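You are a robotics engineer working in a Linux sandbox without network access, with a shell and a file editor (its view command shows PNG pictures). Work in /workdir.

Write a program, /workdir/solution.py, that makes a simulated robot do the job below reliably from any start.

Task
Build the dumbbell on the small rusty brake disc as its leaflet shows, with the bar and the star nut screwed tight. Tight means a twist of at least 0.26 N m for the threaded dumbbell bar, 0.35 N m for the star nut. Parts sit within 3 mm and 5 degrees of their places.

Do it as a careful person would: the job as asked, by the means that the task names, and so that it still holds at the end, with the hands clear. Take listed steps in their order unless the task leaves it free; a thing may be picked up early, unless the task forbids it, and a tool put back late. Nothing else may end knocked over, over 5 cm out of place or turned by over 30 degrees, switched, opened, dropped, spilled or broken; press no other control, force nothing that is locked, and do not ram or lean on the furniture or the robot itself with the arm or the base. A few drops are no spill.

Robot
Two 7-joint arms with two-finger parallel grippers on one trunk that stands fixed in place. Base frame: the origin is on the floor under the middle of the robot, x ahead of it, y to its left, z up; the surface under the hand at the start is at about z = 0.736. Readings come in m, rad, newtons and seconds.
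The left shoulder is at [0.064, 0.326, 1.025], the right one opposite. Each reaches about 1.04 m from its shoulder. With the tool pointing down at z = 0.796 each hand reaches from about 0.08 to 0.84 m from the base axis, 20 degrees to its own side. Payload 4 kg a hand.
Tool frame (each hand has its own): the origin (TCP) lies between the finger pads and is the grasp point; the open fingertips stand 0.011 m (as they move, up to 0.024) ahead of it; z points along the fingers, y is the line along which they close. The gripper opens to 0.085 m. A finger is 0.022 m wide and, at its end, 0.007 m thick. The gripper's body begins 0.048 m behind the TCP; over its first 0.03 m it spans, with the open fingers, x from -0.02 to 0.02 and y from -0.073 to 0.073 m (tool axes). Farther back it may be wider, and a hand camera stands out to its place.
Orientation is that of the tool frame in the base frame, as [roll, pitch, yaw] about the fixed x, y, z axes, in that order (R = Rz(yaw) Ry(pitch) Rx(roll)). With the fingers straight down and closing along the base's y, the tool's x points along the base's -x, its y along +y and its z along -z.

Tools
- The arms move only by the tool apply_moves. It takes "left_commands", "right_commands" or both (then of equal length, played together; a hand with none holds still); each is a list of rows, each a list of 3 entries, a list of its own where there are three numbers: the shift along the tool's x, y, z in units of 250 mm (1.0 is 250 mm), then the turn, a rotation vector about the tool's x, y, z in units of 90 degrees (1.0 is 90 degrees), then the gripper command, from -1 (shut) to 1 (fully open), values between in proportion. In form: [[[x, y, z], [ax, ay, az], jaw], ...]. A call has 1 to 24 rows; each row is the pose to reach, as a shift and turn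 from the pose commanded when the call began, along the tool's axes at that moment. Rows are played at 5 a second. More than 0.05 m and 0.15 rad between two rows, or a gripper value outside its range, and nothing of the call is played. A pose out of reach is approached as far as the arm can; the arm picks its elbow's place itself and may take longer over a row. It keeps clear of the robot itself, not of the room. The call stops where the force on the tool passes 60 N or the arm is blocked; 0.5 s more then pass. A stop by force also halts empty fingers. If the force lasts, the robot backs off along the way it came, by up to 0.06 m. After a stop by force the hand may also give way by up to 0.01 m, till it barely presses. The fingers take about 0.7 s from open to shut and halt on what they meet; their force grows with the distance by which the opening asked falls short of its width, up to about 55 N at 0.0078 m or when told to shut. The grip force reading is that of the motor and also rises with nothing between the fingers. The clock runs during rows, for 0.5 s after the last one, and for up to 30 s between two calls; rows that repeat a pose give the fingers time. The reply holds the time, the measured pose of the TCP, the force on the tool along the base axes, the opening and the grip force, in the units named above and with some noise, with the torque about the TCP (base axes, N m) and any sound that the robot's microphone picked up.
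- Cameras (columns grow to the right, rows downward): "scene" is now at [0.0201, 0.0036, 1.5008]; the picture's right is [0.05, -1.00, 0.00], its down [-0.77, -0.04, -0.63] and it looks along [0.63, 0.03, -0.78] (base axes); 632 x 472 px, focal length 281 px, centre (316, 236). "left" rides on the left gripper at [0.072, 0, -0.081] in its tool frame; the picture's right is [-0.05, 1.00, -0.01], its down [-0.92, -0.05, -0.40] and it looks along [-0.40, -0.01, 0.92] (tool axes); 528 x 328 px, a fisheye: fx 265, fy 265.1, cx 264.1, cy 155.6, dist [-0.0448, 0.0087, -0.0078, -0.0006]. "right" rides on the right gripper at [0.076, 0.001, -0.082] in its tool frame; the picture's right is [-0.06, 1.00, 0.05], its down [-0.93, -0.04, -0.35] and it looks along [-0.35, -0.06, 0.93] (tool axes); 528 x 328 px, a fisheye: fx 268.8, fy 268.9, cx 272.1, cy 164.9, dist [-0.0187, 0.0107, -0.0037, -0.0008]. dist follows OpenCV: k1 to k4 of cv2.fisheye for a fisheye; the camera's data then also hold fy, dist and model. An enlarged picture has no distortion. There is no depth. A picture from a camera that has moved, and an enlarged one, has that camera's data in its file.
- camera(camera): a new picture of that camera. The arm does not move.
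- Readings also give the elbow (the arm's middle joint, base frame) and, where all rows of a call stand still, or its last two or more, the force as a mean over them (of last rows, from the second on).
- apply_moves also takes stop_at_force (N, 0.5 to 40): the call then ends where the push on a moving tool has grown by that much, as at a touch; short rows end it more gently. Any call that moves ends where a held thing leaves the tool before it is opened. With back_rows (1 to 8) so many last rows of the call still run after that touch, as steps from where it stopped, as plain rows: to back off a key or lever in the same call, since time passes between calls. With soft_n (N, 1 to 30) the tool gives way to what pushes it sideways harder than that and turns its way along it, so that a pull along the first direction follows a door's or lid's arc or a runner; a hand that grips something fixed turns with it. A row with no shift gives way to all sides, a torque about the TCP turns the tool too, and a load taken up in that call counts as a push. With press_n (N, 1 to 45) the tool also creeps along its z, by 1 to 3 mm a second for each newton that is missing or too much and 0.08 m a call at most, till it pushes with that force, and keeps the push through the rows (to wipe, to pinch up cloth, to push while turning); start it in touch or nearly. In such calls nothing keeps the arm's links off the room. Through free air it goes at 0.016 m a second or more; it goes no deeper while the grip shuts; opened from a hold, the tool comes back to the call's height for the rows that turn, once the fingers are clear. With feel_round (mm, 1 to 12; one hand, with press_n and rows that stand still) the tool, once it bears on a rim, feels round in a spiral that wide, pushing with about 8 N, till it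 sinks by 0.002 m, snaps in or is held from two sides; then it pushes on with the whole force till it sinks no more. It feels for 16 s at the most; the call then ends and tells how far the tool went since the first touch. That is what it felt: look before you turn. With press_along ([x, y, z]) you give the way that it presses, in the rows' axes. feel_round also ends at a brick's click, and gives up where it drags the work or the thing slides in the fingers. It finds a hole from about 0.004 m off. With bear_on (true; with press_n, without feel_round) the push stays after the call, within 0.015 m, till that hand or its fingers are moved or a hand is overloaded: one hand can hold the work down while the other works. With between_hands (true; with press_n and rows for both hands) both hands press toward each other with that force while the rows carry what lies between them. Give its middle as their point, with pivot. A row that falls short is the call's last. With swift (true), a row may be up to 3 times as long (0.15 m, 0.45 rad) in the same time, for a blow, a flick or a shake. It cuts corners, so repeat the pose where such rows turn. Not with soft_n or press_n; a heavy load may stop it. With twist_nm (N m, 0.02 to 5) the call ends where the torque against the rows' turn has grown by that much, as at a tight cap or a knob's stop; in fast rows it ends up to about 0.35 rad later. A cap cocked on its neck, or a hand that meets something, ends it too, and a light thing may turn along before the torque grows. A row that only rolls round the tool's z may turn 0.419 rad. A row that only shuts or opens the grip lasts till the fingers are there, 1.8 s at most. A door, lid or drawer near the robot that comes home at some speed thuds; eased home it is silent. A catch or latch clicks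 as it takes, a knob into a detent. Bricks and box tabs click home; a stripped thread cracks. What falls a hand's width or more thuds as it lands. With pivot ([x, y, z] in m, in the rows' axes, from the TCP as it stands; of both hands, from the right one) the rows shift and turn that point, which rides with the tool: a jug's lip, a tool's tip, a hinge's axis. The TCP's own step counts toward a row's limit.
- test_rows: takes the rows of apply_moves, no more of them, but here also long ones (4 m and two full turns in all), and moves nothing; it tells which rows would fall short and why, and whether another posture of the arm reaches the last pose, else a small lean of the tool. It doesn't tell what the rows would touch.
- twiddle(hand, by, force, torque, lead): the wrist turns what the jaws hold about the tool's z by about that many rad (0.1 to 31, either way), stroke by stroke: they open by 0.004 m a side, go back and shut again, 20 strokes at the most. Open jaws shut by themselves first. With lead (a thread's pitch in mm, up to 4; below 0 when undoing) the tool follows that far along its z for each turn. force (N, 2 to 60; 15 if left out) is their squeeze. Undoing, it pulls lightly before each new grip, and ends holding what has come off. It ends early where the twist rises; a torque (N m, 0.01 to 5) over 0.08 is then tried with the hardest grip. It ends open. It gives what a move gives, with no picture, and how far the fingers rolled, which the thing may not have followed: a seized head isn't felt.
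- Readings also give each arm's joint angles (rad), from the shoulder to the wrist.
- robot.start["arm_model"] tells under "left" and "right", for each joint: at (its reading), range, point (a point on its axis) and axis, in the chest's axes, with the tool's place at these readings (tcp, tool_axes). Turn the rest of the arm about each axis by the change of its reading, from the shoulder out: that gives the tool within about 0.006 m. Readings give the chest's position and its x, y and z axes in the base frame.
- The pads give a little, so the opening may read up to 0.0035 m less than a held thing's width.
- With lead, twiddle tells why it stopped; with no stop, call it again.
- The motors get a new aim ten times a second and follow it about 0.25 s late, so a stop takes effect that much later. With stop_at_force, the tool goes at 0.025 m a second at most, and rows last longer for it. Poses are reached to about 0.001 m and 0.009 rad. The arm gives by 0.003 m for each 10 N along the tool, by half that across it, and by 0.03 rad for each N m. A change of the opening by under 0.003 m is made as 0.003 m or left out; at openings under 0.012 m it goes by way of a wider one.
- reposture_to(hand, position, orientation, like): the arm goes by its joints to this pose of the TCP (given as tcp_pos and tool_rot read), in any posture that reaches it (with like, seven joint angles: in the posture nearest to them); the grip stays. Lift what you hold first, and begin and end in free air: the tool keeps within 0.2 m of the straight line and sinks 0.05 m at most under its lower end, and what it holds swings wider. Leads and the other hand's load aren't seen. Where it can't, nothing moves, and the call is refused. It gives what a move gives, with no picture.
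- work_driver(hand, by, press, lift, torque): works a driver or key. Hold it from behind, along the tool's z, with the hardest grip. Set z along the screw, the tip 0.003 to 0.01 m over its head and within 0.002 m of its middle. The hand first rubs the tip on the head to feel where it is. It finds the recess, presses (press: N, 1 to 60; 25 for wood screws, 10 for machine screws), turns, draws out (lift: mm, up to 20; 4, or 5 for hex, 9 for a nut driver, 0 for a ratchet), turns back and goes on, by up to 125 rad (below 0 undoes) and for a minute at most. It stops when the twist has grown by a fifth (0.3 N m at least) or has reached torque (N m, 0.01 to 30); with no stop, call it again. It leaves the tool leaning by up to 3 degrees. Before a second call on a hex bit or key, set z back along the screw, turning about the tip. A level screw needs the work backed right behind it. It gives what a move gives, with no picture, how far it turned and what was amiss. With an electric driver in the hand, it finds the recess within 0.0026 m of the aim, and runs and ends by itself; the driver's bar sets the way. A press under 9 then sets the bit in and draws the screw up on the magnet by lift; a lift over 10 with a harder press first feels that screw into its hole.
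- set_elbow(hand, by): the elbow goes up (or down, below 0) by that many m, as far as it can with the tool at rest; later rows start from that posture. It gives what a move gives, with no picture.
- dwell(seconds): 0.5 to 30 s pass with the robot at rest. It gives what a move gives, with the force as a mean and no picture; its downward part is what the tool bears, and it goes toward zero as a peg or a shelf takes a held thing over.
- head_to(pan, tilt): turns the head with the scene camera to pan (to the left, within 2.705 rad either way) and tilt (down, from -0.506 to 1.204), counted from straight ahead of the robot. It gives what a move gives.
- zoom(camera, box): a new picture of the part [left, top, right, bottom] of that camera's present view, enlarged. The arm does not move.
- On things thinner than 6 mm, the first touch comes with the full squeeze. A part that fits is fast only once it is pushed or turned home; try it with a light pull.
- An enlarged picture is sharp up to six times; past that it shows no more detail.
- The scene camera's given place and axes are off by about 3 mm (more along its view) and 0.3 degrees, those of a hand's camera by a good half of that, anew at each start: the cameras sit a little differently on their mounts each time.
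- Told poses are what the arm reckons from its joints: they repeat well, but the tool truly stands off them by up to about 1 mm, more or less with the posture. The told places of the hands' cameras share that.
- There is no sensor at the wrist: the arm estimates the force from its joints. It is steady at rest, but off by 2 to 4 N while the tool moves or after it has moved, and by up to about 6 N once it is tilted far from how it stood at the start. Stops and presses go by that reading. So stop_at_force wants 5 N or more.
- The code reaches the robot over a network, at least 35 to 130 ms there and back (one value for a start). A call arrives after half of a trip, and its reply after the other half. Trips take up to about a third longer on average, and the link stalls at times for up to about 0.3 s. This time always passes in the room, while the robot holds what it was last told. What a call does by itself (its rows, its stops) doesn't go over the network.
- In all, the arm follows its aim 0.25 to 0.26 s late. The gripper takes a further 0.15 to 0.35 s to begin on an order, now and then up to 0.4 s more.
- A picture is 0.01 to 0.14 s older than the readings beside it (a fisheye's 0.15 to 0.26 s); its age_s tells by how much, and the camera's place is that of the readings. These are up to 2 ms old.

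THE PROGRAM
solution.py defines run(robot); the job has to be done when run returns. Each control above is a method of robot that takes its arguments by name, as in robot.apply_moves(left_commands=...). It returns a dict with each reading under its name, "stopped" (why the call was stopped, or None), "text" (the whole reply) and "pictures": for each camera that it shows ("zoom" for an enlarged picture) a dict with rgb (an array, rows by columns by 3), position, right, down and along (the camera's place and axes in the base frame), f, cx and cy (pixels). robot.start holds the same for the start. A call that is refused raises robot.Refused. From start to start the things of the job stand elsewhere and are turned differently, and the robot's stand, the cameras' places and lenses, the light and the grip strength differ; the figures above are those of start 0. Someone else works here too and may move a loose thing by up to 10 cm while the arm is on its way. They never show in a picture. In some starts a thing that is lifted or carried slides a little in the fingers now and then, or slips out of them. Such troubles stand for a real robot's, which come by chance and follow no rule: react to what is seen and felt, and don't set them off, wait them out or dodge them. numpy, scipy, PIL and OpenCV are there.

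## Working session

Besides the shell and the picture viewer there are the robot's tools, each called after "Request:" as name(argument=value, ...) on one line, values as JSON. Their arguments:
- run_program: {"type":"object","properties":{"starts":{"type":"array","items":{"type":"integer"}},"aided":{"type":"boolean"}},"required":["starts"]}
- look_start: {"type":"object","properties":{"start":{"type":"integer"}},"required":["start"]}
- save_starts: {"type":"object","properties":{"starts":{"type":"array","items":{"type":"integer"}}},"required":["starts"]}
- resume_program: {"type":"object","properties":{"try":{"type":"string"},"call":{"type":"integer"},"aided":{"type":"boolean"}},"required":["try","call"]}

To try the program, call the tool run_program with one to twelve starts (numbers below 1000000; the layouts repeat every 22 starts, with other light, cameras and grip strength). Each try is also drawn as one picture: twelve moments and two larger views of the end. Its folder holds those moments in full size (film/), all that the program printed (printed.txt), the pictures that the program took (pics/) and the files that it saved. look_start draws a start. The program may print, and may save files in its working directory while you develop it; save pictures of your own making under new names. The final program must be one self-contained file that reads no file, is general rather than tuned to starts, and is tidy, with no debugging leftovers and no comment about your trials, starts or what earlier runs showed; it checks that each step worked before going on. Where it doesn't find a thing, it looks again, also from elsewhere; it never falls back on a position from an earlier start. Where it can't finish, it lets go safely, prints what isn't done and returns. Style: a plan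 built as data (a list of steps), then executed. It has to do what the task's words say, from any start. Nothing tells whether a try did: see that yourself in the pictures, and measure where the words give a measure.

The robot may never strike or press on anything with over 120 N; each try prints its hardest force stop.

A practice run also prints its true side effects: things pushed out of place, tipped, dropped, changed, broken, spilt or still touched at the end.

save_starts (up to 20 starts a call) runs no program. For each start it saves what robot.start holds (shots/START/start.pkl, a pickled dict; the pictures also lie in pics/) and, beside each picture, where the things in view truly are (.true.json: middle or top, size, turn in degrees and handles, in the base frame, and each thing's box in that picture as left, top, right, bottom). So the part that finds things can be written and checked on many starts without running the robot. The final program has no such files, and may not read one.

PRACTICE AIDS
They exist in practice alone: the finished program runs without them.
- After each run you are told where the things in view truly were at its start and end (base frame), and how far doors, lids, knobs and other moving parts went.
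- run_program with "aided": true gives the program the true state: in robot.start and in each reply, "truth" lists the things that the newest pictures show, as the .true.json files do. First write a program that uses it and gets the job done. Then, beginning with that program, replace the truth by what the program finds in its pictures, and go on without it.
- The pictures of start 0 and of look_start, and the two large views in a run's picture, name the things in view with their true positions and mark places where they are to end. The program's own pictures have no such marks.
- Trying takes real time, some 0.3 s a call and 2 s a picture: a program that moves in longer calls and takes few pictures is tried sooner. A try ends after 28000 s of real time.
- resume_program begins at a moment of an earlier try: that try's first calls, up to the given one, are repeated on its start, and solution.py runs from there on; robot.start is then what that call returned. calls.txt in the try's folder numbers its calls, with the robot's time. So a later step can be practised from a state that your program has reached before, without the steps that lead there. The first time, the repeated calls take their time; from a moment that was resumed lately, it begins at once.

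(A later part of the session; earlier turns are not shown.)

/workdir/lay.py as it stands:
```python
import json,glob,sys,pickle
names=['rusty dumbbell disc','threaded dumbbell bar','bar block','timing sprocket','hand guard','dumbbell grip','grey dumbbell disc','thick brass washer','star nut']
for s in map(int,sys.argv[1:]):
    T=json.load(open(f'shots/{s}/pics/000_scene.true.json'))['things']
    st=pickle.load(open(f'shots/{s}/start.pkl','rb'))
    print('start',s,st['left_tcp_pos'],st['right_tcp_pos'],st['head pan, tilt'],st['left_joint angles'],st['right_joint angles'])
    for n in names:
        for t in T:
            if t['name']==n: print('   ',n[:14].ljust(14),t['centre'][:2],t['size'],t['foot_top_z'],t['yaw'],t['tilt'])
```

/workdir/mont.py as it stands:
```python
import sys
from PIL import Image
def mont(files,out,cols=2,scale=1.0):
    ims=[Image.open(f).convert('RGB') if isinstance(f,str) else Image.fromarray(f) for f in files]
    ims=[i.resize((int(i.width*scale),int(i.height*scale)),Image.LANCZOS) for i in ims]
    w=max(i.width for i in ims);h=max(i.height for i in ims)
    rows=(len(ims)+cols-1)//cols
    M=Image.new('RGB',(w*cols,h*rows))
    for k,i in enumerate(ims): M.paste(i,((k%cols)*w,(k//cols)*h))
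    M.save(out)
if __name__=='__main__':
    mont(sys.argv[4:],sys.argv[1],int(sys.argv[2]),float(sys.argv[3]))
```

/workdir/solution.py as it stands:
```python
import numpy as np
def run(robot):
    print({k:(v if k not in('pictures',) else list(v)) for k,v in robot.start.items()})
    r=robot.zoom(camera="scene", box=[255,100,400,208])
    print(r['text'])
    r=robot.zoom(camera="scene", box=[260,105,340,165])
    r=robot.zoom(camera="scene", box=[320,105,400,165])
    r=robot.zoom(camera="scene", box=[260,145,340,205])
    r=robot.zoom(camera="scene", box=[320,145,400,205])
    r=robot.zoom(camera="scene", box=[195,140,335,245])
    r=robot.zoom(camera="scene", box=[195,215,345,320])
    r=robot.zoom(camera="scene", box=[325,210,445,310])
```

View /workdir/tmp/a.png

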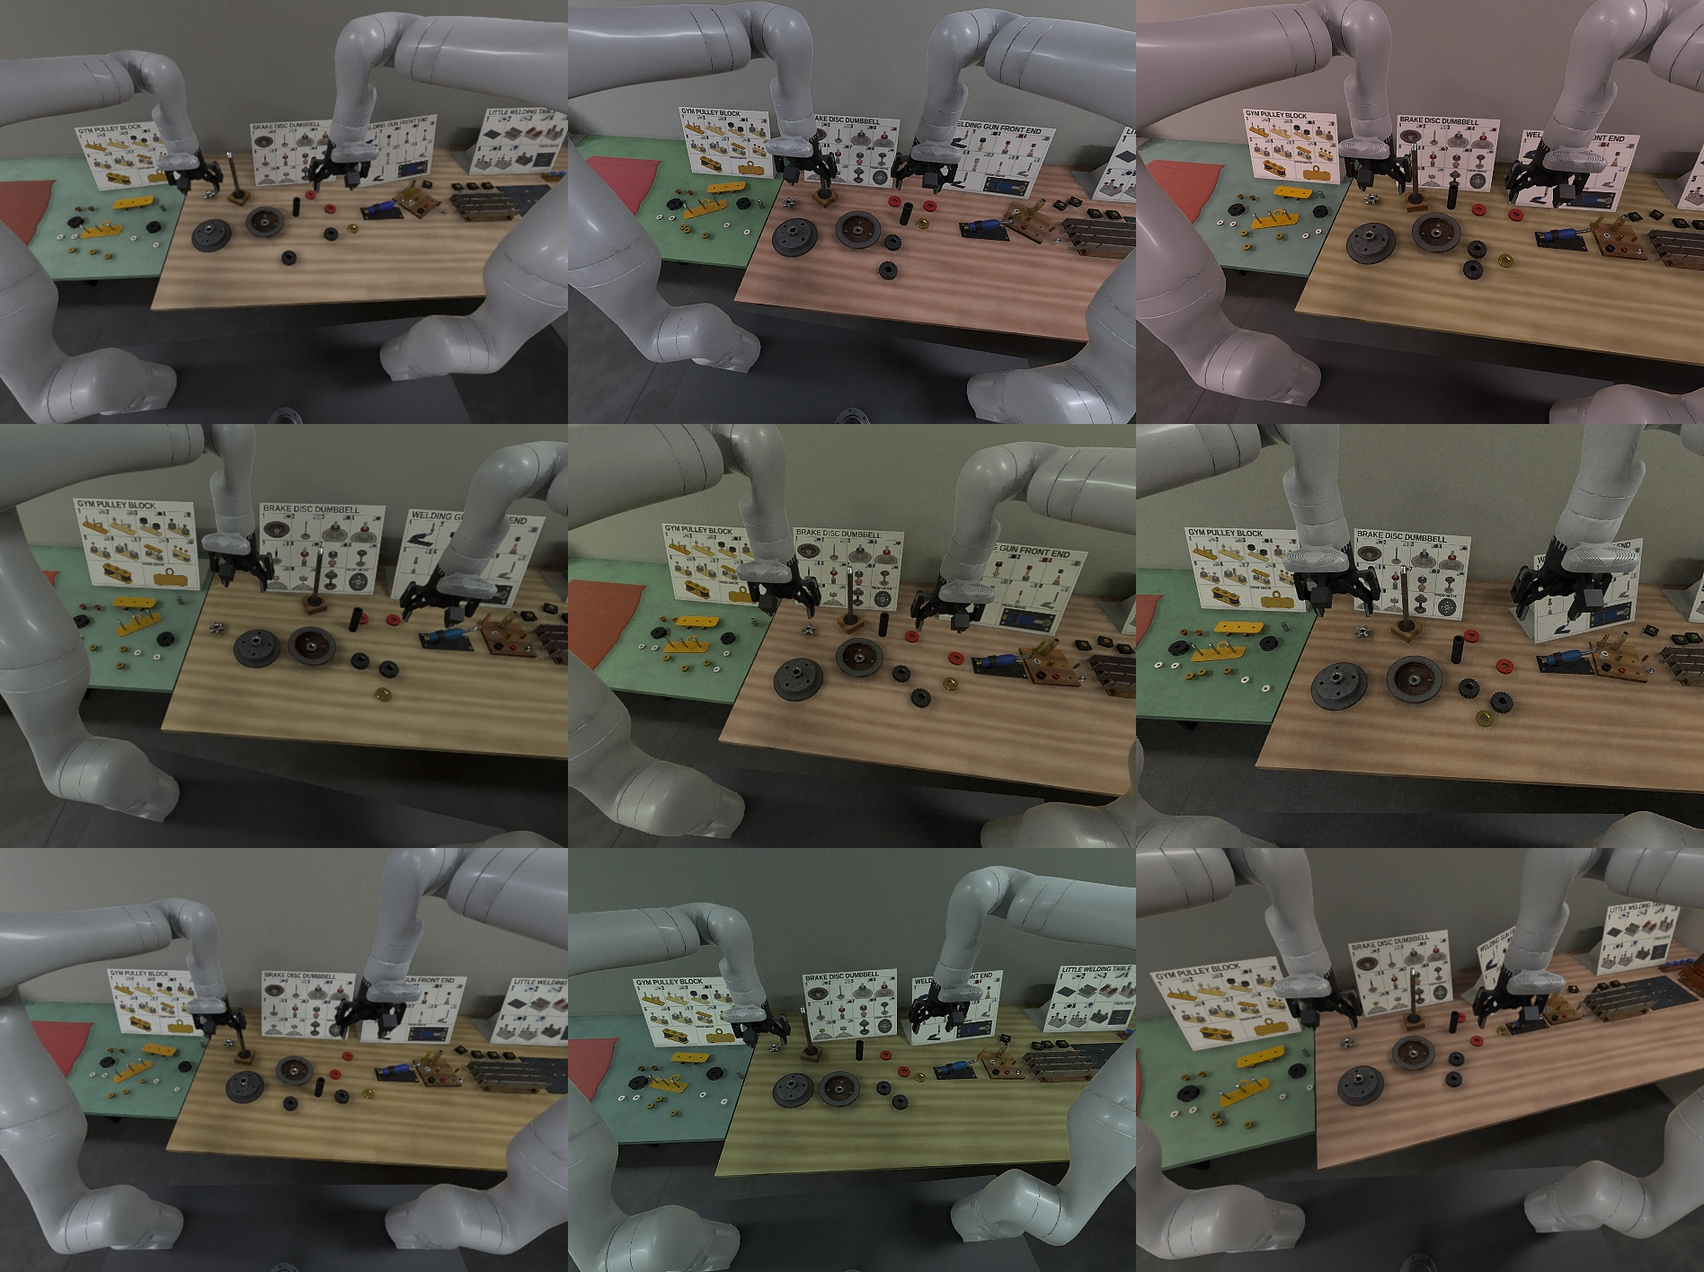

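```bash
cd /workdir
mkdir -p dev && cat > dev/lib0.py <<'EOF'
import numpy as np, cv2, pickle
from scipy.spatial.transform import Rotation as Rot
UP=np.array([0,0,1.])
def rz(a): return Rot.from_rotvec([0,0,a]).as_matrix()
def tool(az,tilt):
    """fingers lean toward azimuth az by tilt from straight down; camera on the far/upper side"""
    s,c=np.sin(tilt),np.cos(tilt)
    return rz(az)@np.array([[c,0,s],[0,-1,0],[s,0,-c]])
class Rig:
    def __init__(s,robot):
        s.r=robot; s.last=dict(robot.start); s.jaw={h:(1.0 if robot.start[h+'_gripper_width']>0.083 else (-1.0 if robot.start[h+'_finger_force']>15 else robot.start[h+'_gripper_width']/0.0425-1)) for h in('left','right')}; s.n=0
    def call(s,name,**k):
        o=getattr(s.r,name)(**k); s.n+=1; s.last.update(o); return o
    def p(s,h): return np.array(s.last[h+'_tcp_pos'])
    def R(s,h): return Rot.from_euler('xyz',s.last[h+'_tool_rot']).as_matrix()
    def q(s,h): return np.array(s.last[h+'_joint angles'])
    def F(s,h): return np.array(s.last[h+'_ft_force'])
    def rows(s,h,way,step=0.045,turn=0.14,hold=0):
        p0,R0=s.p(h),s.R(h); pa,Ra=p0,R0; out=[]
        for pb,Rb in way:
            pb=pa if pb is None else np.array(pb,float); Rb=Ra if Rb is None else Rb
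            w=Rot.from_matrix(Ra.T@Rb).as_rotvec()
            n=max(1,int(np.ceil(max(np.linalg.norm(pb-pa)/step,np.linalg.norm(w)/turn))))
            for i in range(1,n+1): out.append((pa+(pb-pa)*i/n,Ra@Rot.from_rotvec(w*i/n).as_matrix()))
            pa,Ra=pb,Rb
        return out+[out[-1]]*hold
    def enc(s,h,poses):
        p0,R0=s.p(h),s.R(h)
        return [[(R0.T@(p-p0)/0.25).tolist(),(Rot.from_matrix(R0.T@R).as_rotvec()/(np.pi/2)).tolist(),float(s.jaw[h])] for p,R in poses]
    def go(s,h,p=None,R=None,step=0.045,turn=0.14,hold=0,**k):
        poses=s.rows(h,[(p,R)],step,turn,hold)
        for i in range(0,len(poses),20):
            o=s.call('apply_moves',**{h+'_commands':s.enc(h,poses[i:i+20])},**k)
            if o['stopped']: print('STOP',s.n,o['stopped']); break
        return o
    def grip(s,h,w):
        s.jaw[h]=float(np.clip(w/0.0425-1,-1,1))
        return s.call('apply_moves',**{h+'_commands':[[[0,0,0],[0,0,0],s.jaw[h]]]*2})
    def show(s,h,tag=''):
        L=s.last; print(s.n,tag,'t',L['time_s'],'p',L[h+'_tcp_pos'],'r',L[h+'_tool_rot'],'F',L[h+'_ft_force'],'M',L[h+'_moment'],'w',L[h+'_gripper_width'],L[h+'_finger_force'],'q',np.round(s.q(h),2).tolist())
def project(c,P):
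    d=np.asarray(P,float)-np.array(c['position']); x,y,z=d@np.array(c['right']),d@np.array(c['down']),d@np.array(c['along'])
    if c.get('model')=='fisheye':
        r=np.hypot(x,y); t=np.arctan2(r,z); k=c['dist']; td=t*(1+k[0]*t**2+k[1]*t**4+k[2]*t**6+k[3]*t**8); g=td/np.maximum(r,1e-9)
    else: g=1/z
    return np.stack([c['cx']+c['f']*x*g,c['cy']+c.get('fy',c['f'])*y*g],-1)
def zoom_at(g,name,cam,P,k):
    H,W=cam['rgb'].shape[:2]; u,v=project(cam,P); w,h=W/k/2,H/k/2
    u=np.clip(u,w,W-w); v=np.clip(v,h,H-h)
    return g.call('zoom',camera=name,box=[int(round(x)) for x in(u-w,v-h,u+w,v+h)])['pictures']['zoom']
def truth(o,name): return [t for t in o['truth'] if t['name']==name]
EOF
cat > dev/e1.py <<'EOF'
def run(robot):
    g=Rig(robot)
    o=g.go('left',[0.42,0.38,1.15]); o=g.go('right',[0.42,-0.38,1.15])
    print(list(o.keys()),list(o['pictures']))
    o=g.call('camera',camera='scene'); cam=o['pictures']['scene']
    D={'scene':cam,'truth':o['truth'],'tiles':[],'start':robot.start}
    d=np.array(truth(o,'rusty dumbbell disc')[0]['centre'])
    D['leaf']=zoom_at(g,'scene',cam,[0.9,d[1],0.88],3)
    D['wide']=zoom_at(g,'scene',cam,[0.58,0.03,0.78],1.8)
    for P in([0.45,0.22,.75],[0.45,-0.16,.75],[0.7,0.22,.8],[0.7,-0.16,.8]): D['tiles'].append(zoom_at(g,'scene',cam,P,3.5))
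    pickle.dump(D,open('data.pkl','wb'))
EOF
cat dev/lib0.py dev/e1.py > solution.py
```

```text
(no output)
```

Request:
run_program(starts=[1,2,3], aided=true)

```text
start 1: the program ran to its end; ended at 5 s after 9 calls; force stops 0; side effects: none; picture: runs/003_start1/film.png
truly, at the start (base frame, m): rusty dumbbell disc middle [0.568, 0.025, 0.756], turned -92.0 degrees; timing sprocket middle [0.4, -0.057, 0.753], turned -143.0 degrees; hand guard middle [0.713, -0.19, 0.748], turned -93.0 degrees; dumbbell grip middle [0.609, -0.109, 0.791], turned -116.0 degrees; hand guard middle [0.621, -0.262, 0.748], turned -75.0 degrees; timing sprocket middle [0.488, -0.235, 0.753], turned -104.0 degrees; grey dumbbell disc middle [0.534, 0.241, 0.766], turned -96.0 degrees; thick brass washer middle [0.511, -0.332, 0.747], turned -57.0 degrees; threaded dumbbell bar middle [0.722, 0.135, 0.879], turned -159.0 degrees; star nut middle [0.753, 0.275, 0.752], turned -91.0 degrees; bar block middle [0.722, 0.135, 0.756], turned -122.0 degrees; white spacer middle [0.504, 0.449, 0.747], turned -81.0 degrees; black pulley wheel middle [0.589, 0.48, 0.752], turned -107.0 degrees; long steel sleeve middle [0.687, 0.465, 0.761], turned -120.0 degrees; white spacer middle [0.543, 0.545, 0.747], turned -61.0 degrees
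truly, at the end (base frame, m): rusty dumbbell disc middle [0.568, 0.025, 0.756], turned -92.0 degrees; timing sprocket middle [0.4, -0.057, 0.753], turned -143.0 degrees; hand guard middle [0.713, -0.19, 0.748], turned -93.0 degrees; dumbbell grip middle [0.609, -0.109, 0.791], turned -116.0 degrees; hand guard middle [0.621, -0.262, 0.748], turned -75.0 degrees; timing sprocket middle [0.488, -0.235, 0.753], turned -104.0 degrees; grey dumbbell disc middle [0.534, 0.241, 0.766], turned -96.0 degrees; thick brass washer middle [0.511, -0.332, 0.747], turned -57.0 degrees; threaded dumbbell bar middle [0.722, 0.135, 0.879], turned -159.0 degrees; star nut middle [0.753, 0.275, 0.752], turned -91.0 degrees; white spacer middle [0.504, 0.449, 0.747], turned -81.0 degrees; black pulley wheel middle [0.589, 0.48, 0.752], turned -107.0 degrees
['stopped', 'text', 'time_s', 'left_tcp_pos', 'left_tool_rot', 'left_ft_force', 'left_moment', 'left_gripper_width', 'left_finger_force', 'left_joint angles', 'left_elbow', 'right_tcp_pos', 'right_tool_rot', 'right_ft_force', 'right_moment', 'right_gripper_width', 'right_finger_force', 'right_joint angles', 'right_elbow', "right joints allow a turn about the tool's z of", 'chest position', 'chest axes', 'head pan, tilt', 'truth', 'pictures'] []

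start 2: the program ran to its end; ended at 6 s after 9 calls; force stops 0; side effects: none; picture: runs/003_start2/film.png
truly, at the start (base frame, m): rusty dumbbell disc middle [0.51, 0.062, 0.756], turned -90.0 degrees; timing sprocket middle [0.478, -0.074, 0.753], turned -89.0 degrees; hand guard middle [0.69, -0.075, 0.747], turned -93.0 degrees; dumbbell grip middle [0.587, -0.115, 0.795], turned -98.0 degrees; hand guard middle [0.686, -0.226, 0.747], turned -84.0 degrees; timing sprocket middle [0.363, -0.063, 0.753], turned -100.0 degrees; grey dumbbell disc middle [0.454, 0.302, 0.767], turned -118.0 degrees; thick brass washer middle [0.59, -0.192, 0.745], turned -96.0 degrees; threaded dumbbell bar middle [0.666, 0.23, 0.894], turned 51.0 degrees; star nut middle [0.609, 0.377, 0.751], turned -98.0 degrees; bar block middle [0.666, 0.23, 0.756], turned -126.0 degrees
truly, at the end (base frame, m): rusty dumbbell disc middle [0.51, 0.062, 0.756], turned -90.0 degrees; timing sprocket middle [0.478, -0.074, 0.753], turned -89.0 degrees; hand guard middle [0.69, -0.075, 0.747], turned -93.0 degrees; dumbbell grip middle [0.587, -0.115, 0.795], turned -98.0 degrees; hand guard middle [0.686, -0.226, 0.747], turned -84.0 degrees; timing sprocket middle [0.363, -0.063, 0.753], turned -100.0 degrees; grey dumbbell disc middle [0.454, 0.302, 0.767], turned -118.0 degrees; thick brass washer middle [0.59, -0.192, 0.745], turned -96.0 degrees; threaded dumbbell bar middle [0.666, 0.23, 0.894], turned 51.0 degrees; star nut middle [0.609, 0.377, 0.751], turned -98.0 degrees; white spacer middle [0.444, 0.495, 0.745], turned -119.0 degrees; long steel sleeve middle [0.577, 0.489, 0.76], turned -41.0 degrees
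['stopped', 'text', 'time_s', 'left_tcp_pos', 'left_tool_rot', 'left_ft_force', 'left_moment', 'left_gripper_width', 'left_finger_force', 'left_joint angles', 'left_elbow', 'right_tcp_pos', 'right_tool_rot', 'right_ft_force', 'right_moment', 'right_gripper_width', 'right_finger_force', 'right_joint angles', 'right_elbow', "right joints allow a turn about the tool's z of", 'chest position', 'chest axes', 'head pan, tilt', 'truth', 'pictures'] []

start 3: the program ran to its end; ended at 5 s after 9 calls; force stops 0; side effects: none; picture: runs/003_start3/film.png
truly, at the start (base frame, m): rusty dumbbell disc middle [0.564, 0.028, 0.755], turned -95.0 degrees; timing sprocket middle [0.514, -0.123, 0.752], turned -71.0 degrees; hand guard middle [0.712, -0.136, 0.746], turned -92.0 degrees; dumbbell grip middle [0.72, -0.022, 0.796], turned -46.0 degrees; hand guard middle [0.702, -0.283, 0.746], turned -101.0 degrees; timing sprocket middle [0.431, -0.108, 0.752], turned -65.0 degrees; grey dumbbell disc middle [0.503, 0.265, 0.766], turned -92.0 degrees; thick brass washer middle [0.485, -0.223, 0.744], turned -117.0 degrees; threaded dumbbell bar middle [0.718, 0.127, 0.898], turned 50.0 degrees; star nut middle [0.711, 0.315, 0.75], turned -89.0 degrees
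truly, at the end (base frame, m): rusty dumbbell disc middle [0.564, 0.028, 0.755], turned -95.0 degrees; timing sprocket middle [0.514, -0.123, 0.752], turned -71.0 degrees; hand guard middle [0.712, -0.136, 0.746], turned -92.0 degrees; dumbbell grip middle [0.72, -0.022, 0.796], turned -46.0 degrees; hand guard middle [0.702, -0.283, 0.746], turned -101.0 degrees; timing sprocket middle [0.431, -0.108, 0.752], turned -65.0 degrees; grey dumbbell disc middle [0.503, 0.265, 0.766], turned -92.0 degrees; thick brass washer middle [0.485, -0.223, 0.744], turned -117.0 degrees; threaded dumbbell bar middle [0.718, 0.127, 0.898], turned 50.0 degrees; star nut middle [0.711, 0.315, 0.75], turned -89.0 degrees; white spacer middle [0.524, 0.478, 0.744], turned -108.0 degrees; white spacer middle [0.498, 0.519, 0.744], turned -77.0 degrees
['stopped', 'text', 'time_s', 'left_tcp_pos', 'left_tool_rot', 'left_ft_force', 'left_moment', 'left_gripper_width', 'left_finger_force', 'left_joint angles', 'left_elbow', 'right_tcp_pos', 'right_tool_rot', 'right_ft_force', 'right_moment', 'right_gripper_width', 'right_finger_force', 'right_joint angles', 'right_elbow', "right joints allow a turn about the tool's z of", 'chest position', 'chest axes', 'head pan, tilt', 'truth', 'pictures'] []
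```

```bash
cd /workdir; ls runs/003_start1 runs/003_start1/pics; python3 mont.py tmp/a.png 3 0.85 runs/003_start{1,2,3}/pics/004_zoom.png runs/003_start{1,2,3}/pics/005_zoom.png
```

```text
runs/003_start1:
calls.txt
data.pkl
film
film.png
pics
printed.txt
solution.py

runs/003_start1/pics:
000_left.json
000_left.png
000_right.json
000_right.png
000_scene.json
000_scene.png
003_scene.json
003_scene.png
004_zoom.json
004_zoom.png
005_zoom.json
005_zoom.png
006_zoom.json
006_zoom.png
007_zoom.json
007_zoom.png
008_zoom.json
008_zoom.png
009_zoom.json
009_zoom.pngTraceback (most recent call last):
  File "/workdir/mont.py", line 12, in <module>
    mont(sys.argv[4:],sys.argv[1],int(sys.argv[2]),float(sys.argv[3]))
    ~~~~^^^^^^^^^^^^^^^^^^^^^^^^^^^^^^^^^^^^^^^^^^^^^^^^^^^^^^^^^^^^^^
  File "/workdir/mont.py", line 4, in mont
    ims=[Image.open(f).convert('RGB') if isinstance(f,str) else Image.fromarray(f) for f in files]
         ~~~~~~~~~~^^^
    fp = builtins.open(filename, "rb")
FileNotFoundError: [Errno 2] No such file or directory: 'runs/003_start2/pics/004_zoom.png'
```

View /workdir/tmp/a.png

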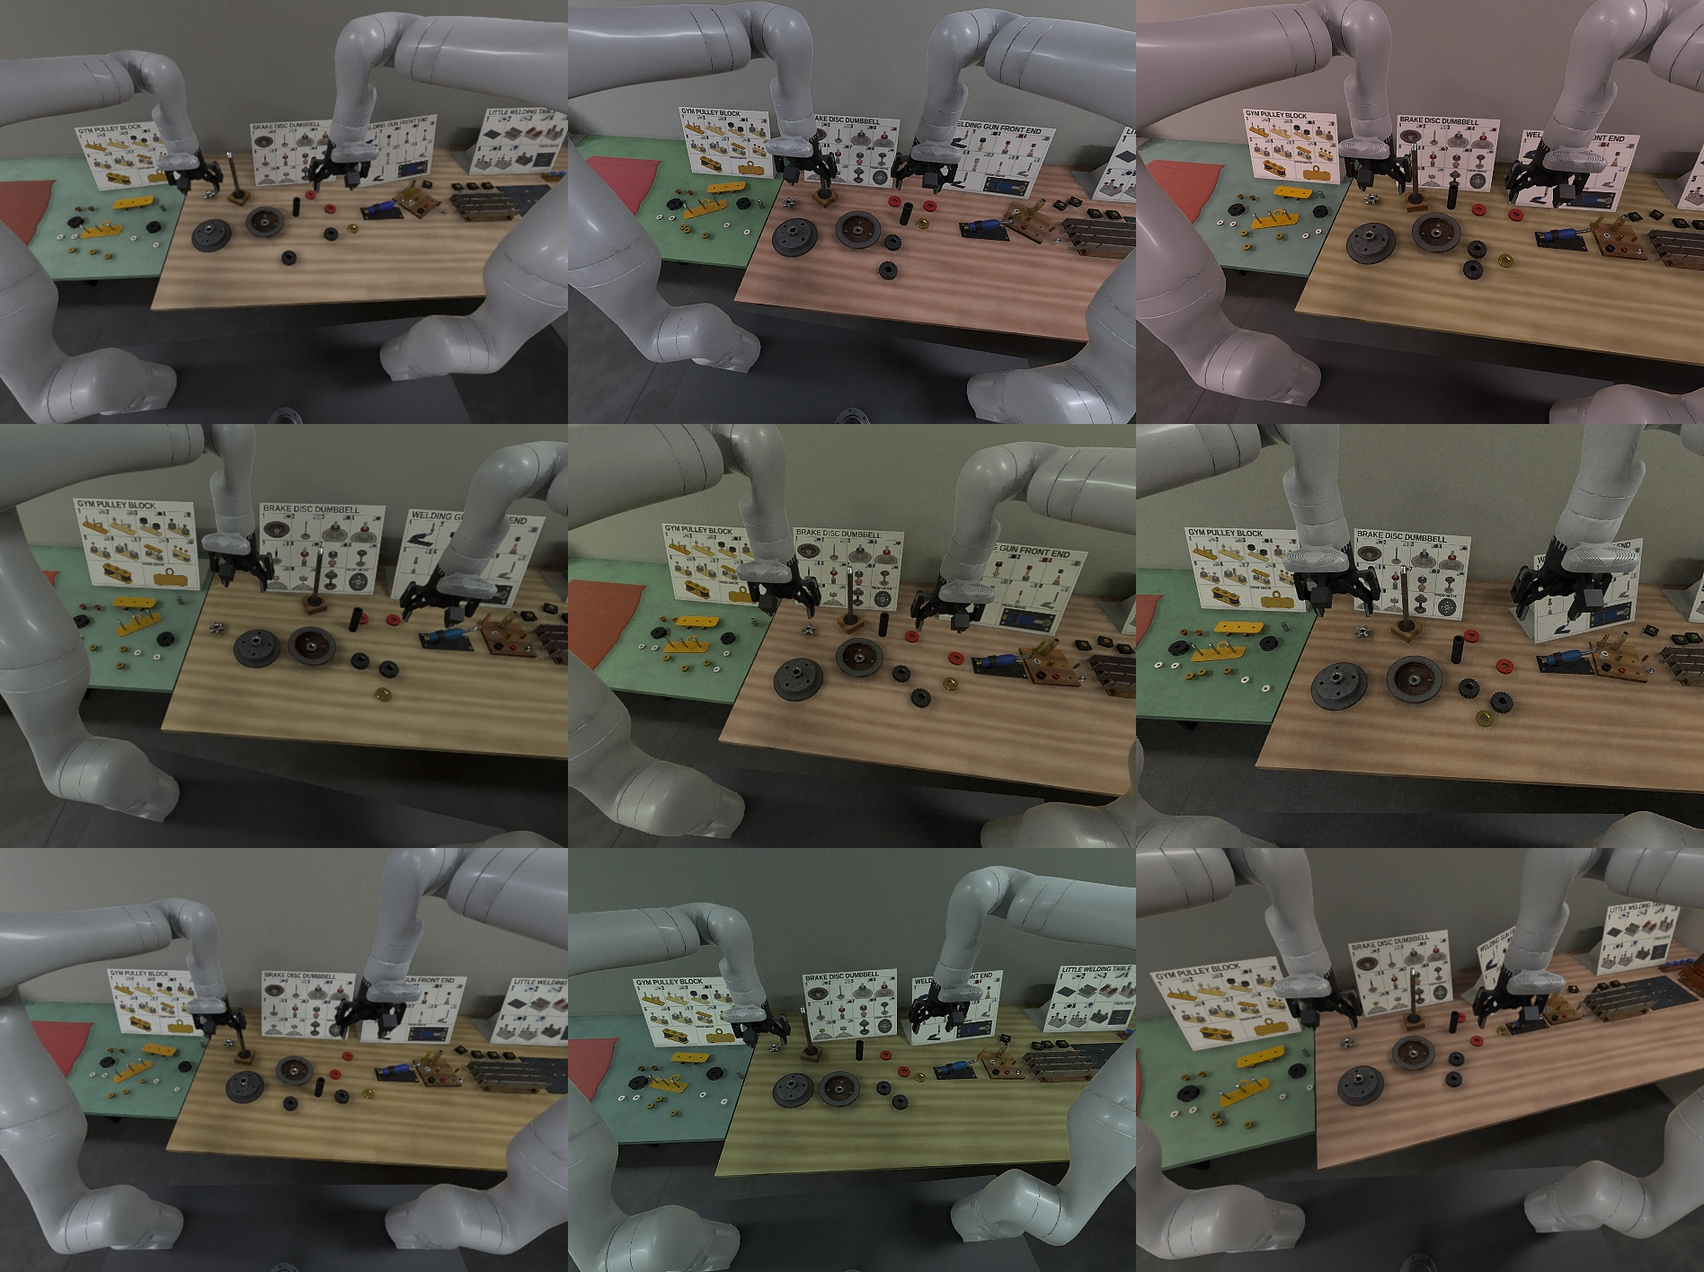

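```bash
cd /workdir && ls runs/003_start2 runs/003_start2/pics; python3 -c "
import pickle
from mont import mont
D=[pickle.load(open(f'runs/003_start{s}/data.pkl','rb')) for s in (1,2,3)]
mont([d['leaf']['rgb'] for d in D]+[d['wide']['rgb'] for d in D],'tmp/c.png',3,0.8)
print([d['scene']['f'] for d in D])
"
```

```text
runs/003_start2:
calls.txt
data.pkl
film
film.png
pics
printed.txt
solution.py

runs/003_start2/pics:
000_left.json
000_left.png
000_right.json
000_right.png
000_scene.json
000_scene.png
004_scene.json
004_scene.png
005_zoom.json
005_zoom.png
006_zoom.json
006_zoom.png
007_zoom.json
007_zoom.png
008_zoom.json
008_zoom.png
009_zoom.json
009_zoom.png
010_zoom.json
010_zoom.png
[248.2, 253.0, 273.2]
```

View /workdir/tmp/c.png

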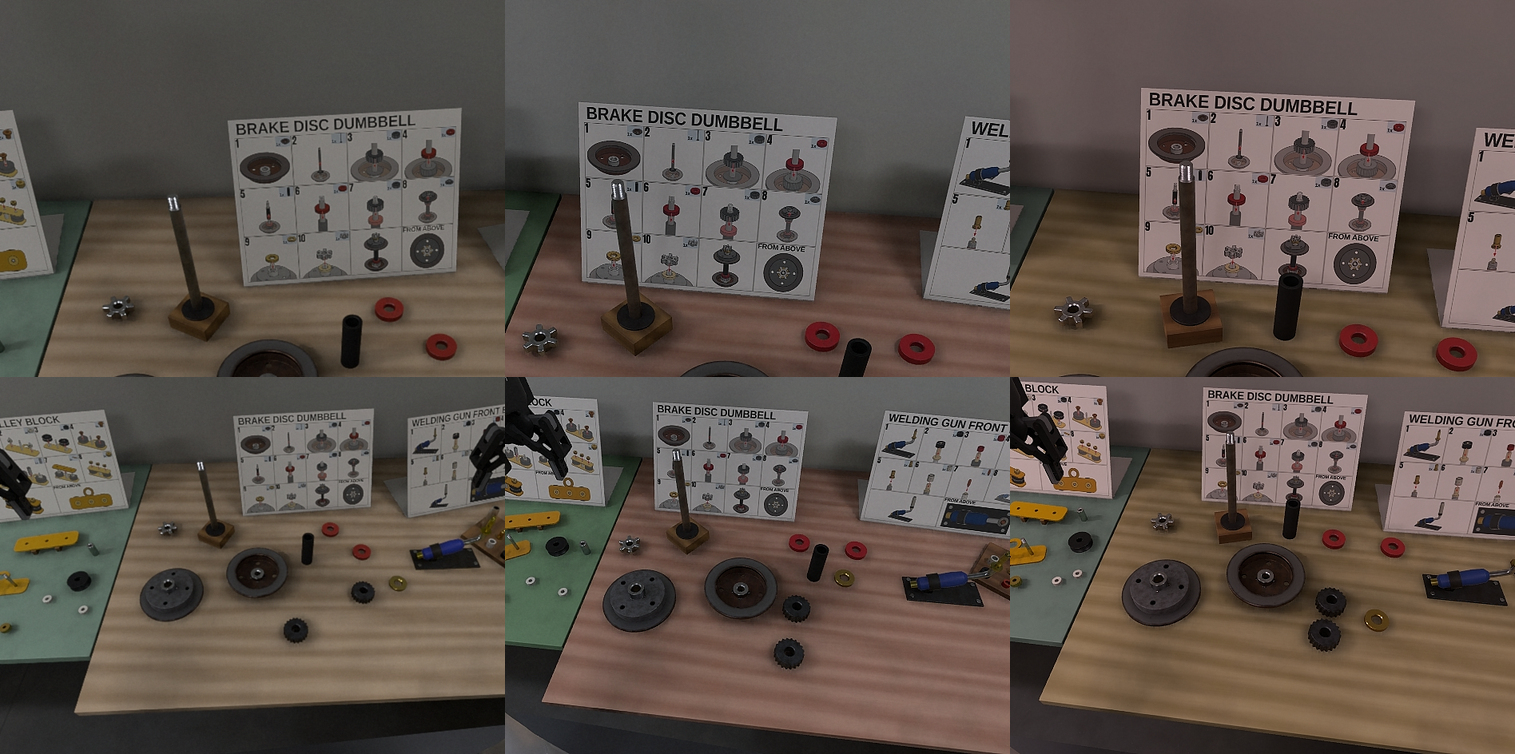

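```bash
cd /workdir && cat >> dev/lib0.py <<'EOF'
class Arm:
    def __init__(s,start,h):
        m=start['arm_model'][h]; C=np.array(start['chest axes']).T; o=np.array(start['chest position'])
        s.at=np.array(m['at']); s.lim=np.array(m['range']); s.pt=np.array(m['point'])@C.T+o; s.ax=np.array(m['axis'])@C.T
        s.ax/=np.linalg.norm(s.ax,axis=1)[:,None]
        s.tcp=C@m['tcp']+o; s.R=C@np.array(m['tool_axes']).T
    def fk(s,q):
        Rs=Rot.from_rotvec(s.ax*(q-s.at)[:,None]).as_matrix(); R=np.eye(3); t=np.zeros(3); P=[];A=[]
        for i in range(7):
            P.append(R@s.pt[i]+t); A.append(R@s.ax[i]); t=t+R@(s.pt[i]-Rs[i]@s.pt[i]); R=R@Rs[i]
        return R@s.tcp+t,R@s.R,np.array(P),np.array(A)
    def ik(s,p,R,q,n=60):
        q=np.array(q,float)
        for _ in range(n):
            pc,Rc,P,A=s.fk(q); e=np.r_[p-pc,0.3*Rot.from_matrix(R@Rc.T).as_rotvec()]
            if np.linalg.norm(e)<2e-4: return q
            J=np.r_[np.cross(A,pc-P).T,0.3*A.T]; d=J.T@np.linalg.solve(J@J.T+1e-4*np.eye(6),e)
            q=np.clip(q+d*min(1,0.3/np.abs(d).max()),s.lim[:,0]+.03,s.lim[:,1]-.03)
        return None
EOF
cat > dev/e2.py <<'EOF'
def run(robot):
    g=Rig(robot)
    o=g.go('left',[0.42,0.38,1.15]); print(o['text'])
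    o=g.go('right',[0.45,-0.2,1.12]); 
    for a in(-2.5,-1.8,-1,0,0.7,1.57):
        pass
    for a in(2.4,1.57):
        o=g.go('right',None,tool(a,0)); g.show('right')
    cam=g.call('camera',camera='scene')['pictures']['scene']
    P=np.array([0.45,0.03,1.08]); v=P-[0,0.06,0]-np.array(cam['position']); v/=np.linalg.norm(v)
    z=np.array([0,1.,0]); z-=v*(z@v); z/=np.linalg.norm(z)
    D=[]
    o=g.go('right',P,tool(1.57,1.57)); g.show('right')
    for x in(-v,np.cross(v,z)):
        R=np.c_[x,np.cross(z,x),z]
        g.go('right',P,R); g.show('right')
        for w in(0.085,0.05,0.02):
            g.grip('right',w)
            D.append((zoom_at(g,'scene',cam,P-[0,0.1,0],3.6),g.p('right'),g.R('right'),w))
    D.append(g.call('camera',camera='right')['pictures']['right'])
    pickle.dump(D,open('data.pkl','wb'))
EOF
cat dev/lib0.py dev/e2.py > solution.py
```

```text
(no output)
```

Request:
run_program(starts=[0], aided=true)

```text
start 0: the program ran to its end; ended at 24 s after 21 calls; force stops 0; side effects: none; picture: runs/004_start0/film.png
truly, at the start (base frame, m): rusty dumbbell disc middle [0.542, 0.055, 0.752], turned -78.0 degrees; timing sprocket middle [0.454, -0.088, 0.748], turned -90.0 degrees; hand guard middle [0.608, -0.125, 0.742], turned -83.0 degrees; dumbbell grip middle [0.743, 0.052, 0.791], turned -135.0 degrees; hand guard middle [0.455, -0.279, 0.742], turned -58.0 degrees; timing sprocket middle [0.425, -0.199, 0.748], turned -64.0 degrees; grey dumbbell disc middle [0.48, 0.278, 0.762], turned -119.0 degrees; thick brass washer middle [0.705, -0.238, 0.741], turned -68.0 degrees; threaded dumbbell bar middle [0.706, 0.247, 0.891], turned 31.0 degrees; star nut middle [0.735, 0.349, 0.746], turned -105.0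 degrees; white spacer middle [0.455, 0.492, 0.74], turned -69.0 degrees; bar block middle [0.706, 0.247, 0.752], turned -85.0 degrees; white spacer middle [0.442, 0.57, 0.74], turned -110.0 degrees; black pulley wheel middle [0.6, 0.563, 0.744], turned -42.0 degrees; long steel sleeve middle [0.661, 0.544, 0.754], turned -83.0 degrees
truly, at the end (base frame, m): rusty dumbbell disc middle [0.542, 0.055, 0.752], turned -78.0 degrees; timing sprocket middle [0.454, -0.088, 0.748], turned -90.0 degrees; hand guard middle [0.608, -0.125, 0.742], turned -83.0 degrees; dumbbell grip middle [0.743, 0.052, 0.791], turned -135.0 degrees; hand guard middle [0.455, -0.279, 0.742], turned -58.0 degrees; timing sprocket middle [0.425, -0.199, 0.748], turned -64.0 degrees; grey dumbbell disc middle [0.48, 0.278, 0.762], turned -119.0 degrees; thick brass washer middle [0.705, -0.238, 0.741], turned -68.0 degrees; threaded dumbbell bar middle [0.706, 0.247, 0.891], turned 31.0 degrees; star nut middle [0.735, 0.349, 0.746], turned -105.0 degrees; white spacer middle [0.455, 0.492, 0.74], turned -69.0 degrees
time_s: 1.5
left_tcp_pos: [0.4202, 0.3804, 1.1503]
left_tool_rot: [-3.138, 0.002, 3.14]
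left_ft_force: [0.0, -0.5, 1.1]
left_moment: [-0.12, -0.06, -0.06]
left_gripper_width: 0.0851
left_finger_force: 0.1
left_joint angles: [2.033, -0.691, 1.222, 1.424, 0.686, 1.904, 2.503]
left_elbow: [0.1863, 0.562, 1.353]
right_tcp_pos: [0.4994, -0.215, 1.0389]
right_tool_rot: [3.141, 0.0, -3.141]
right_ft_force: [1.6, 0.1, -0.8]
right_moment: [0.01, 0.3, 0.06]
right_gripper_width: 0.0851
right_finger_force: 0.1
right_joint angles: [-0.358, 0.548, -1.031, 1.415, 0.468, 1.438, 2.473]
right_elbow: [0.2581, -0.4129, 1.3869]
left joints allow a turn about the tool's z of: [0.698, -6.283]
chest position: [0.0, -0.0002, 1.0248]
chest axes: [[1.0, 0.0001, 0.0], [-0.0001, 1.0, 0.0], [0.0, 0.0, 1.0]]
head pan, tilt: [0.049, 0.887]
3  t 4.5 p [0.4499, -0.2002, 1.1194] r [-3.14, 0.002, 2.4] F [0.9, -1.4, 1.2] M [0.28, 0.23, 0.16] w 0.0851 0.0 q [-0.29, 0.35, -0.9, 1.33, 0.27, 1.59, 1.82]
4  t 6.3 p [0.4498, -0.2, 1.1198] r [-3.136, 0.002, 1.565] F [1.0, -1.0, 0.1] M [0.18, 0.26, 0.2] w 0.0851 0.1 q [-0.17, 0.3, -0.7, 1.33, 0.2, 1.58, 1.06]
6  t 9.3 p [0.4492, 0.0306, 1.0806] r [2.019, -1.569, 2.7] F [0.3, -0.3, 1.4] M [-0.2, -0.03, 0.03] w 0.0851 0.0 q [-0.62, 1.21, -1.36, 2.0, -1.1, 0.43, 2.47]
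7  t 11.1 p [0.4498, 0.0298, 1.0808] r [1.614, -0.773, 3.072] F [0.6, -0.7, 0.2] M [0.09, 0.06, 0.18] w 0.0851 0.2 q [-0.65, 1.37, -1.56, 2.04, -0.59, 0.16, 2.79]
14  t 18.6 p [0.4506, 0.0306, 1.0805] r [-1.63, -0.8, -0.003] F [-0.4, 0.8, 1.6] M [-0.21, -0.01, -0.04] w 0.0205 0.0 q [-0.64, 1.2, -1.4, 2.04, -1.19, 0.33, 1.76]
```

```bash
cd /workdir && cat > tmp/v.py <<'EOF'
import sys; sys.path[:0]=['dev','.']
from lib0 import *
from mont import mont
D=pickle.load(open('runs/004_start0/data.pkl','rb'))
ims=[]
for k in (0,1,2,4):
    c,p,R,w=D[k]
    ax=1 if k<3 else 0
    zz,aa=np.meshgrid(np.arange(-0.24,0.04,0.0004),np.arange(0.12,-0.08,-0.0004))
    uv=project(c,p+zz[...,None]*R[:,2]+aa[...,None]*R[:,ax]).astype('f4')
    im=cv2.remap(c['rgb'],uv[...,0],uv[...,1],1); im=(255*(im/255.)**0.5).astype('u1')
    for z in range(-240,41,20):
        x=int((z+240)/0.4); cv2.putText(im,str(z),(x-12,495),0,0.35,(0,255,255))
        for a in range(-80,121,20): cv2.circle(im,(x,int((120-a)/0.4)),1,(0,255,255),-1)
    for a in range(-60,121,20): cv2.putText(im,str(a),(2,int((120-a)/0.4)),0,0.35,(0,255,255))
    ims.append(im)
mont(ims,'tmp/c.png',2,1)
print({k:v for k,v in D[-1].items() if k!='rgb'})
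EOF
python3 tmp/v.py
```

```text
{'position': array([ 0.4994, -0.0535,  1.1375]), 'right': array([ 0.6738, -0.0171, -0.7387]), 'down': array([-0.6964, -0.3486, -0.6273]), 'along': array([-0.2469,  0.9371, -0.2468]), 'f': 268.8, 'cx': 272.1, 'cy': 164.9, 'fy': 268.9, 'dist': array([-0.0187,  0.0107, -0.0037, -0.0008]), 'model': 'fisheye', 'age_s': 0.213}
```

View /workdir/tmp/c.png

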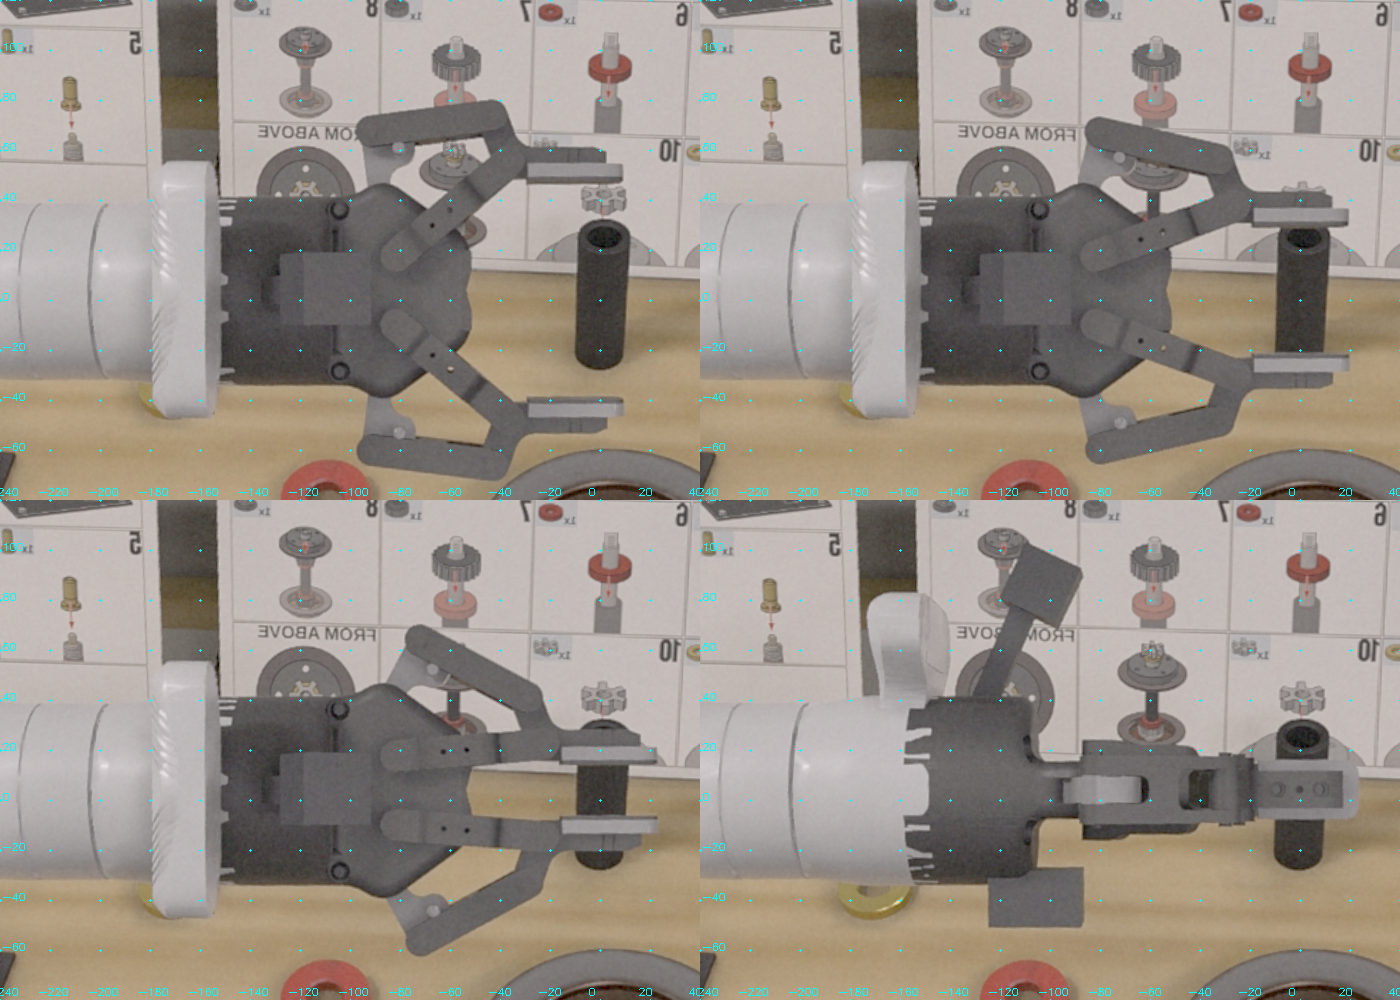

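```bash
cd /workdir
cat >> dev/lib0.py <<'EOF'
def tr(o,*names):
    for t in o.get('truth',[]):
        if any(n in t['name'] for n in names): print('    T',t['name'][:8],t['centre'],t['foot_top_z'],t['yaw'],t['tilt'])
def extra(o):
    print('    X',[l for l in o['text'].split('\n') if not l.startswith(('time_s','left','right','chest','head'))],o['stopped'])
EOF
cat > dev/e3.py <<'EOF'
def run(robot):
    g=Rig(robot); S=robot.start; L='left'
    bar=truth(S,'threaded dumbbell bar')[0]; d=truth(S,'rusty dumbbell disc')[0]; z0=d['foot_top_z'][0]
    for h,sg in(('left',1),('right',-1)):
        o=g.call('reposture_to',hand=h,position=[0.42,0.38*sg,1.15],orientation=Rot.from_matrix(tool(-sg*0.5,0.3)).as_euler('xyz').tolist(),like=[-0.5*sg,0.3,-0.5*sg,1.4,0,1.3,0]); g.show(h); extra(o)
    cam=S['pictures']['scene']
    R=tool(-0.3,1.2); B=np.r_[bar['centre'][:2],z0+0.09]; u=rz(-0.3)[:,0]
    g.go(L,B-0.08*u+[0,0,0.08],R); g.go(L,B-0.005*u); g.go(L,B-0.005*u,R); g.show(L)
    g.call('camera',camera='left')
    o=g.grip(L,0); g.show(L); tr(o,'bar')
    o=g.go(L,g.p(L)+[0,0,0.06],step=0.015,hold=3); g.show(L); tr(o,'bar')
    g.call('camera',camera='left')
    H=np.r_[d['centre'][:2],z0+0.15]-0.005*u
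    g.go(L,H,R,step=0.03); g.go(L,H-[0,0,0.04],R); o=g.go(L,H-[0,0,0.04],R); g.show(L); tr(o,'threa')
    zoom_at(g,'scene',cam,np.r_[d['centre'][:2],z0+0.05],5)
    o=g.go(L,H-[0,0,0.08],R,step=0.002,stop_at_force=8); g.show(L); tr(o,'threa','rusty'); extra(o)
    zoom_at(g,'scene',cam,np.r_[d['centre'][:2],z0+0.05],5)
    c=g.p(L)+0.005*u
    for k in range(1,5):
        a=-0.3-0.3*k
        o=g.go(L,c-0.005*rz(a)[:,0],tool(a,1.2),turn=0.1,hold=3); g.show(L); tr(o,'threa','rusty'); extra(o)
    o=g.grip(L,0.028); g.show(L); tr(o,'threa','rusty')
    o=g.call('dwell',seconds=2); tr(o,'threa','rusty')
    zoom_at(g,'scene',cam,np.r_[d['centre'][:2],z0+0.1],3)
EOF
cat dev/lib0.py dev/e3.py > solution.py
```

```text
(no output)
```

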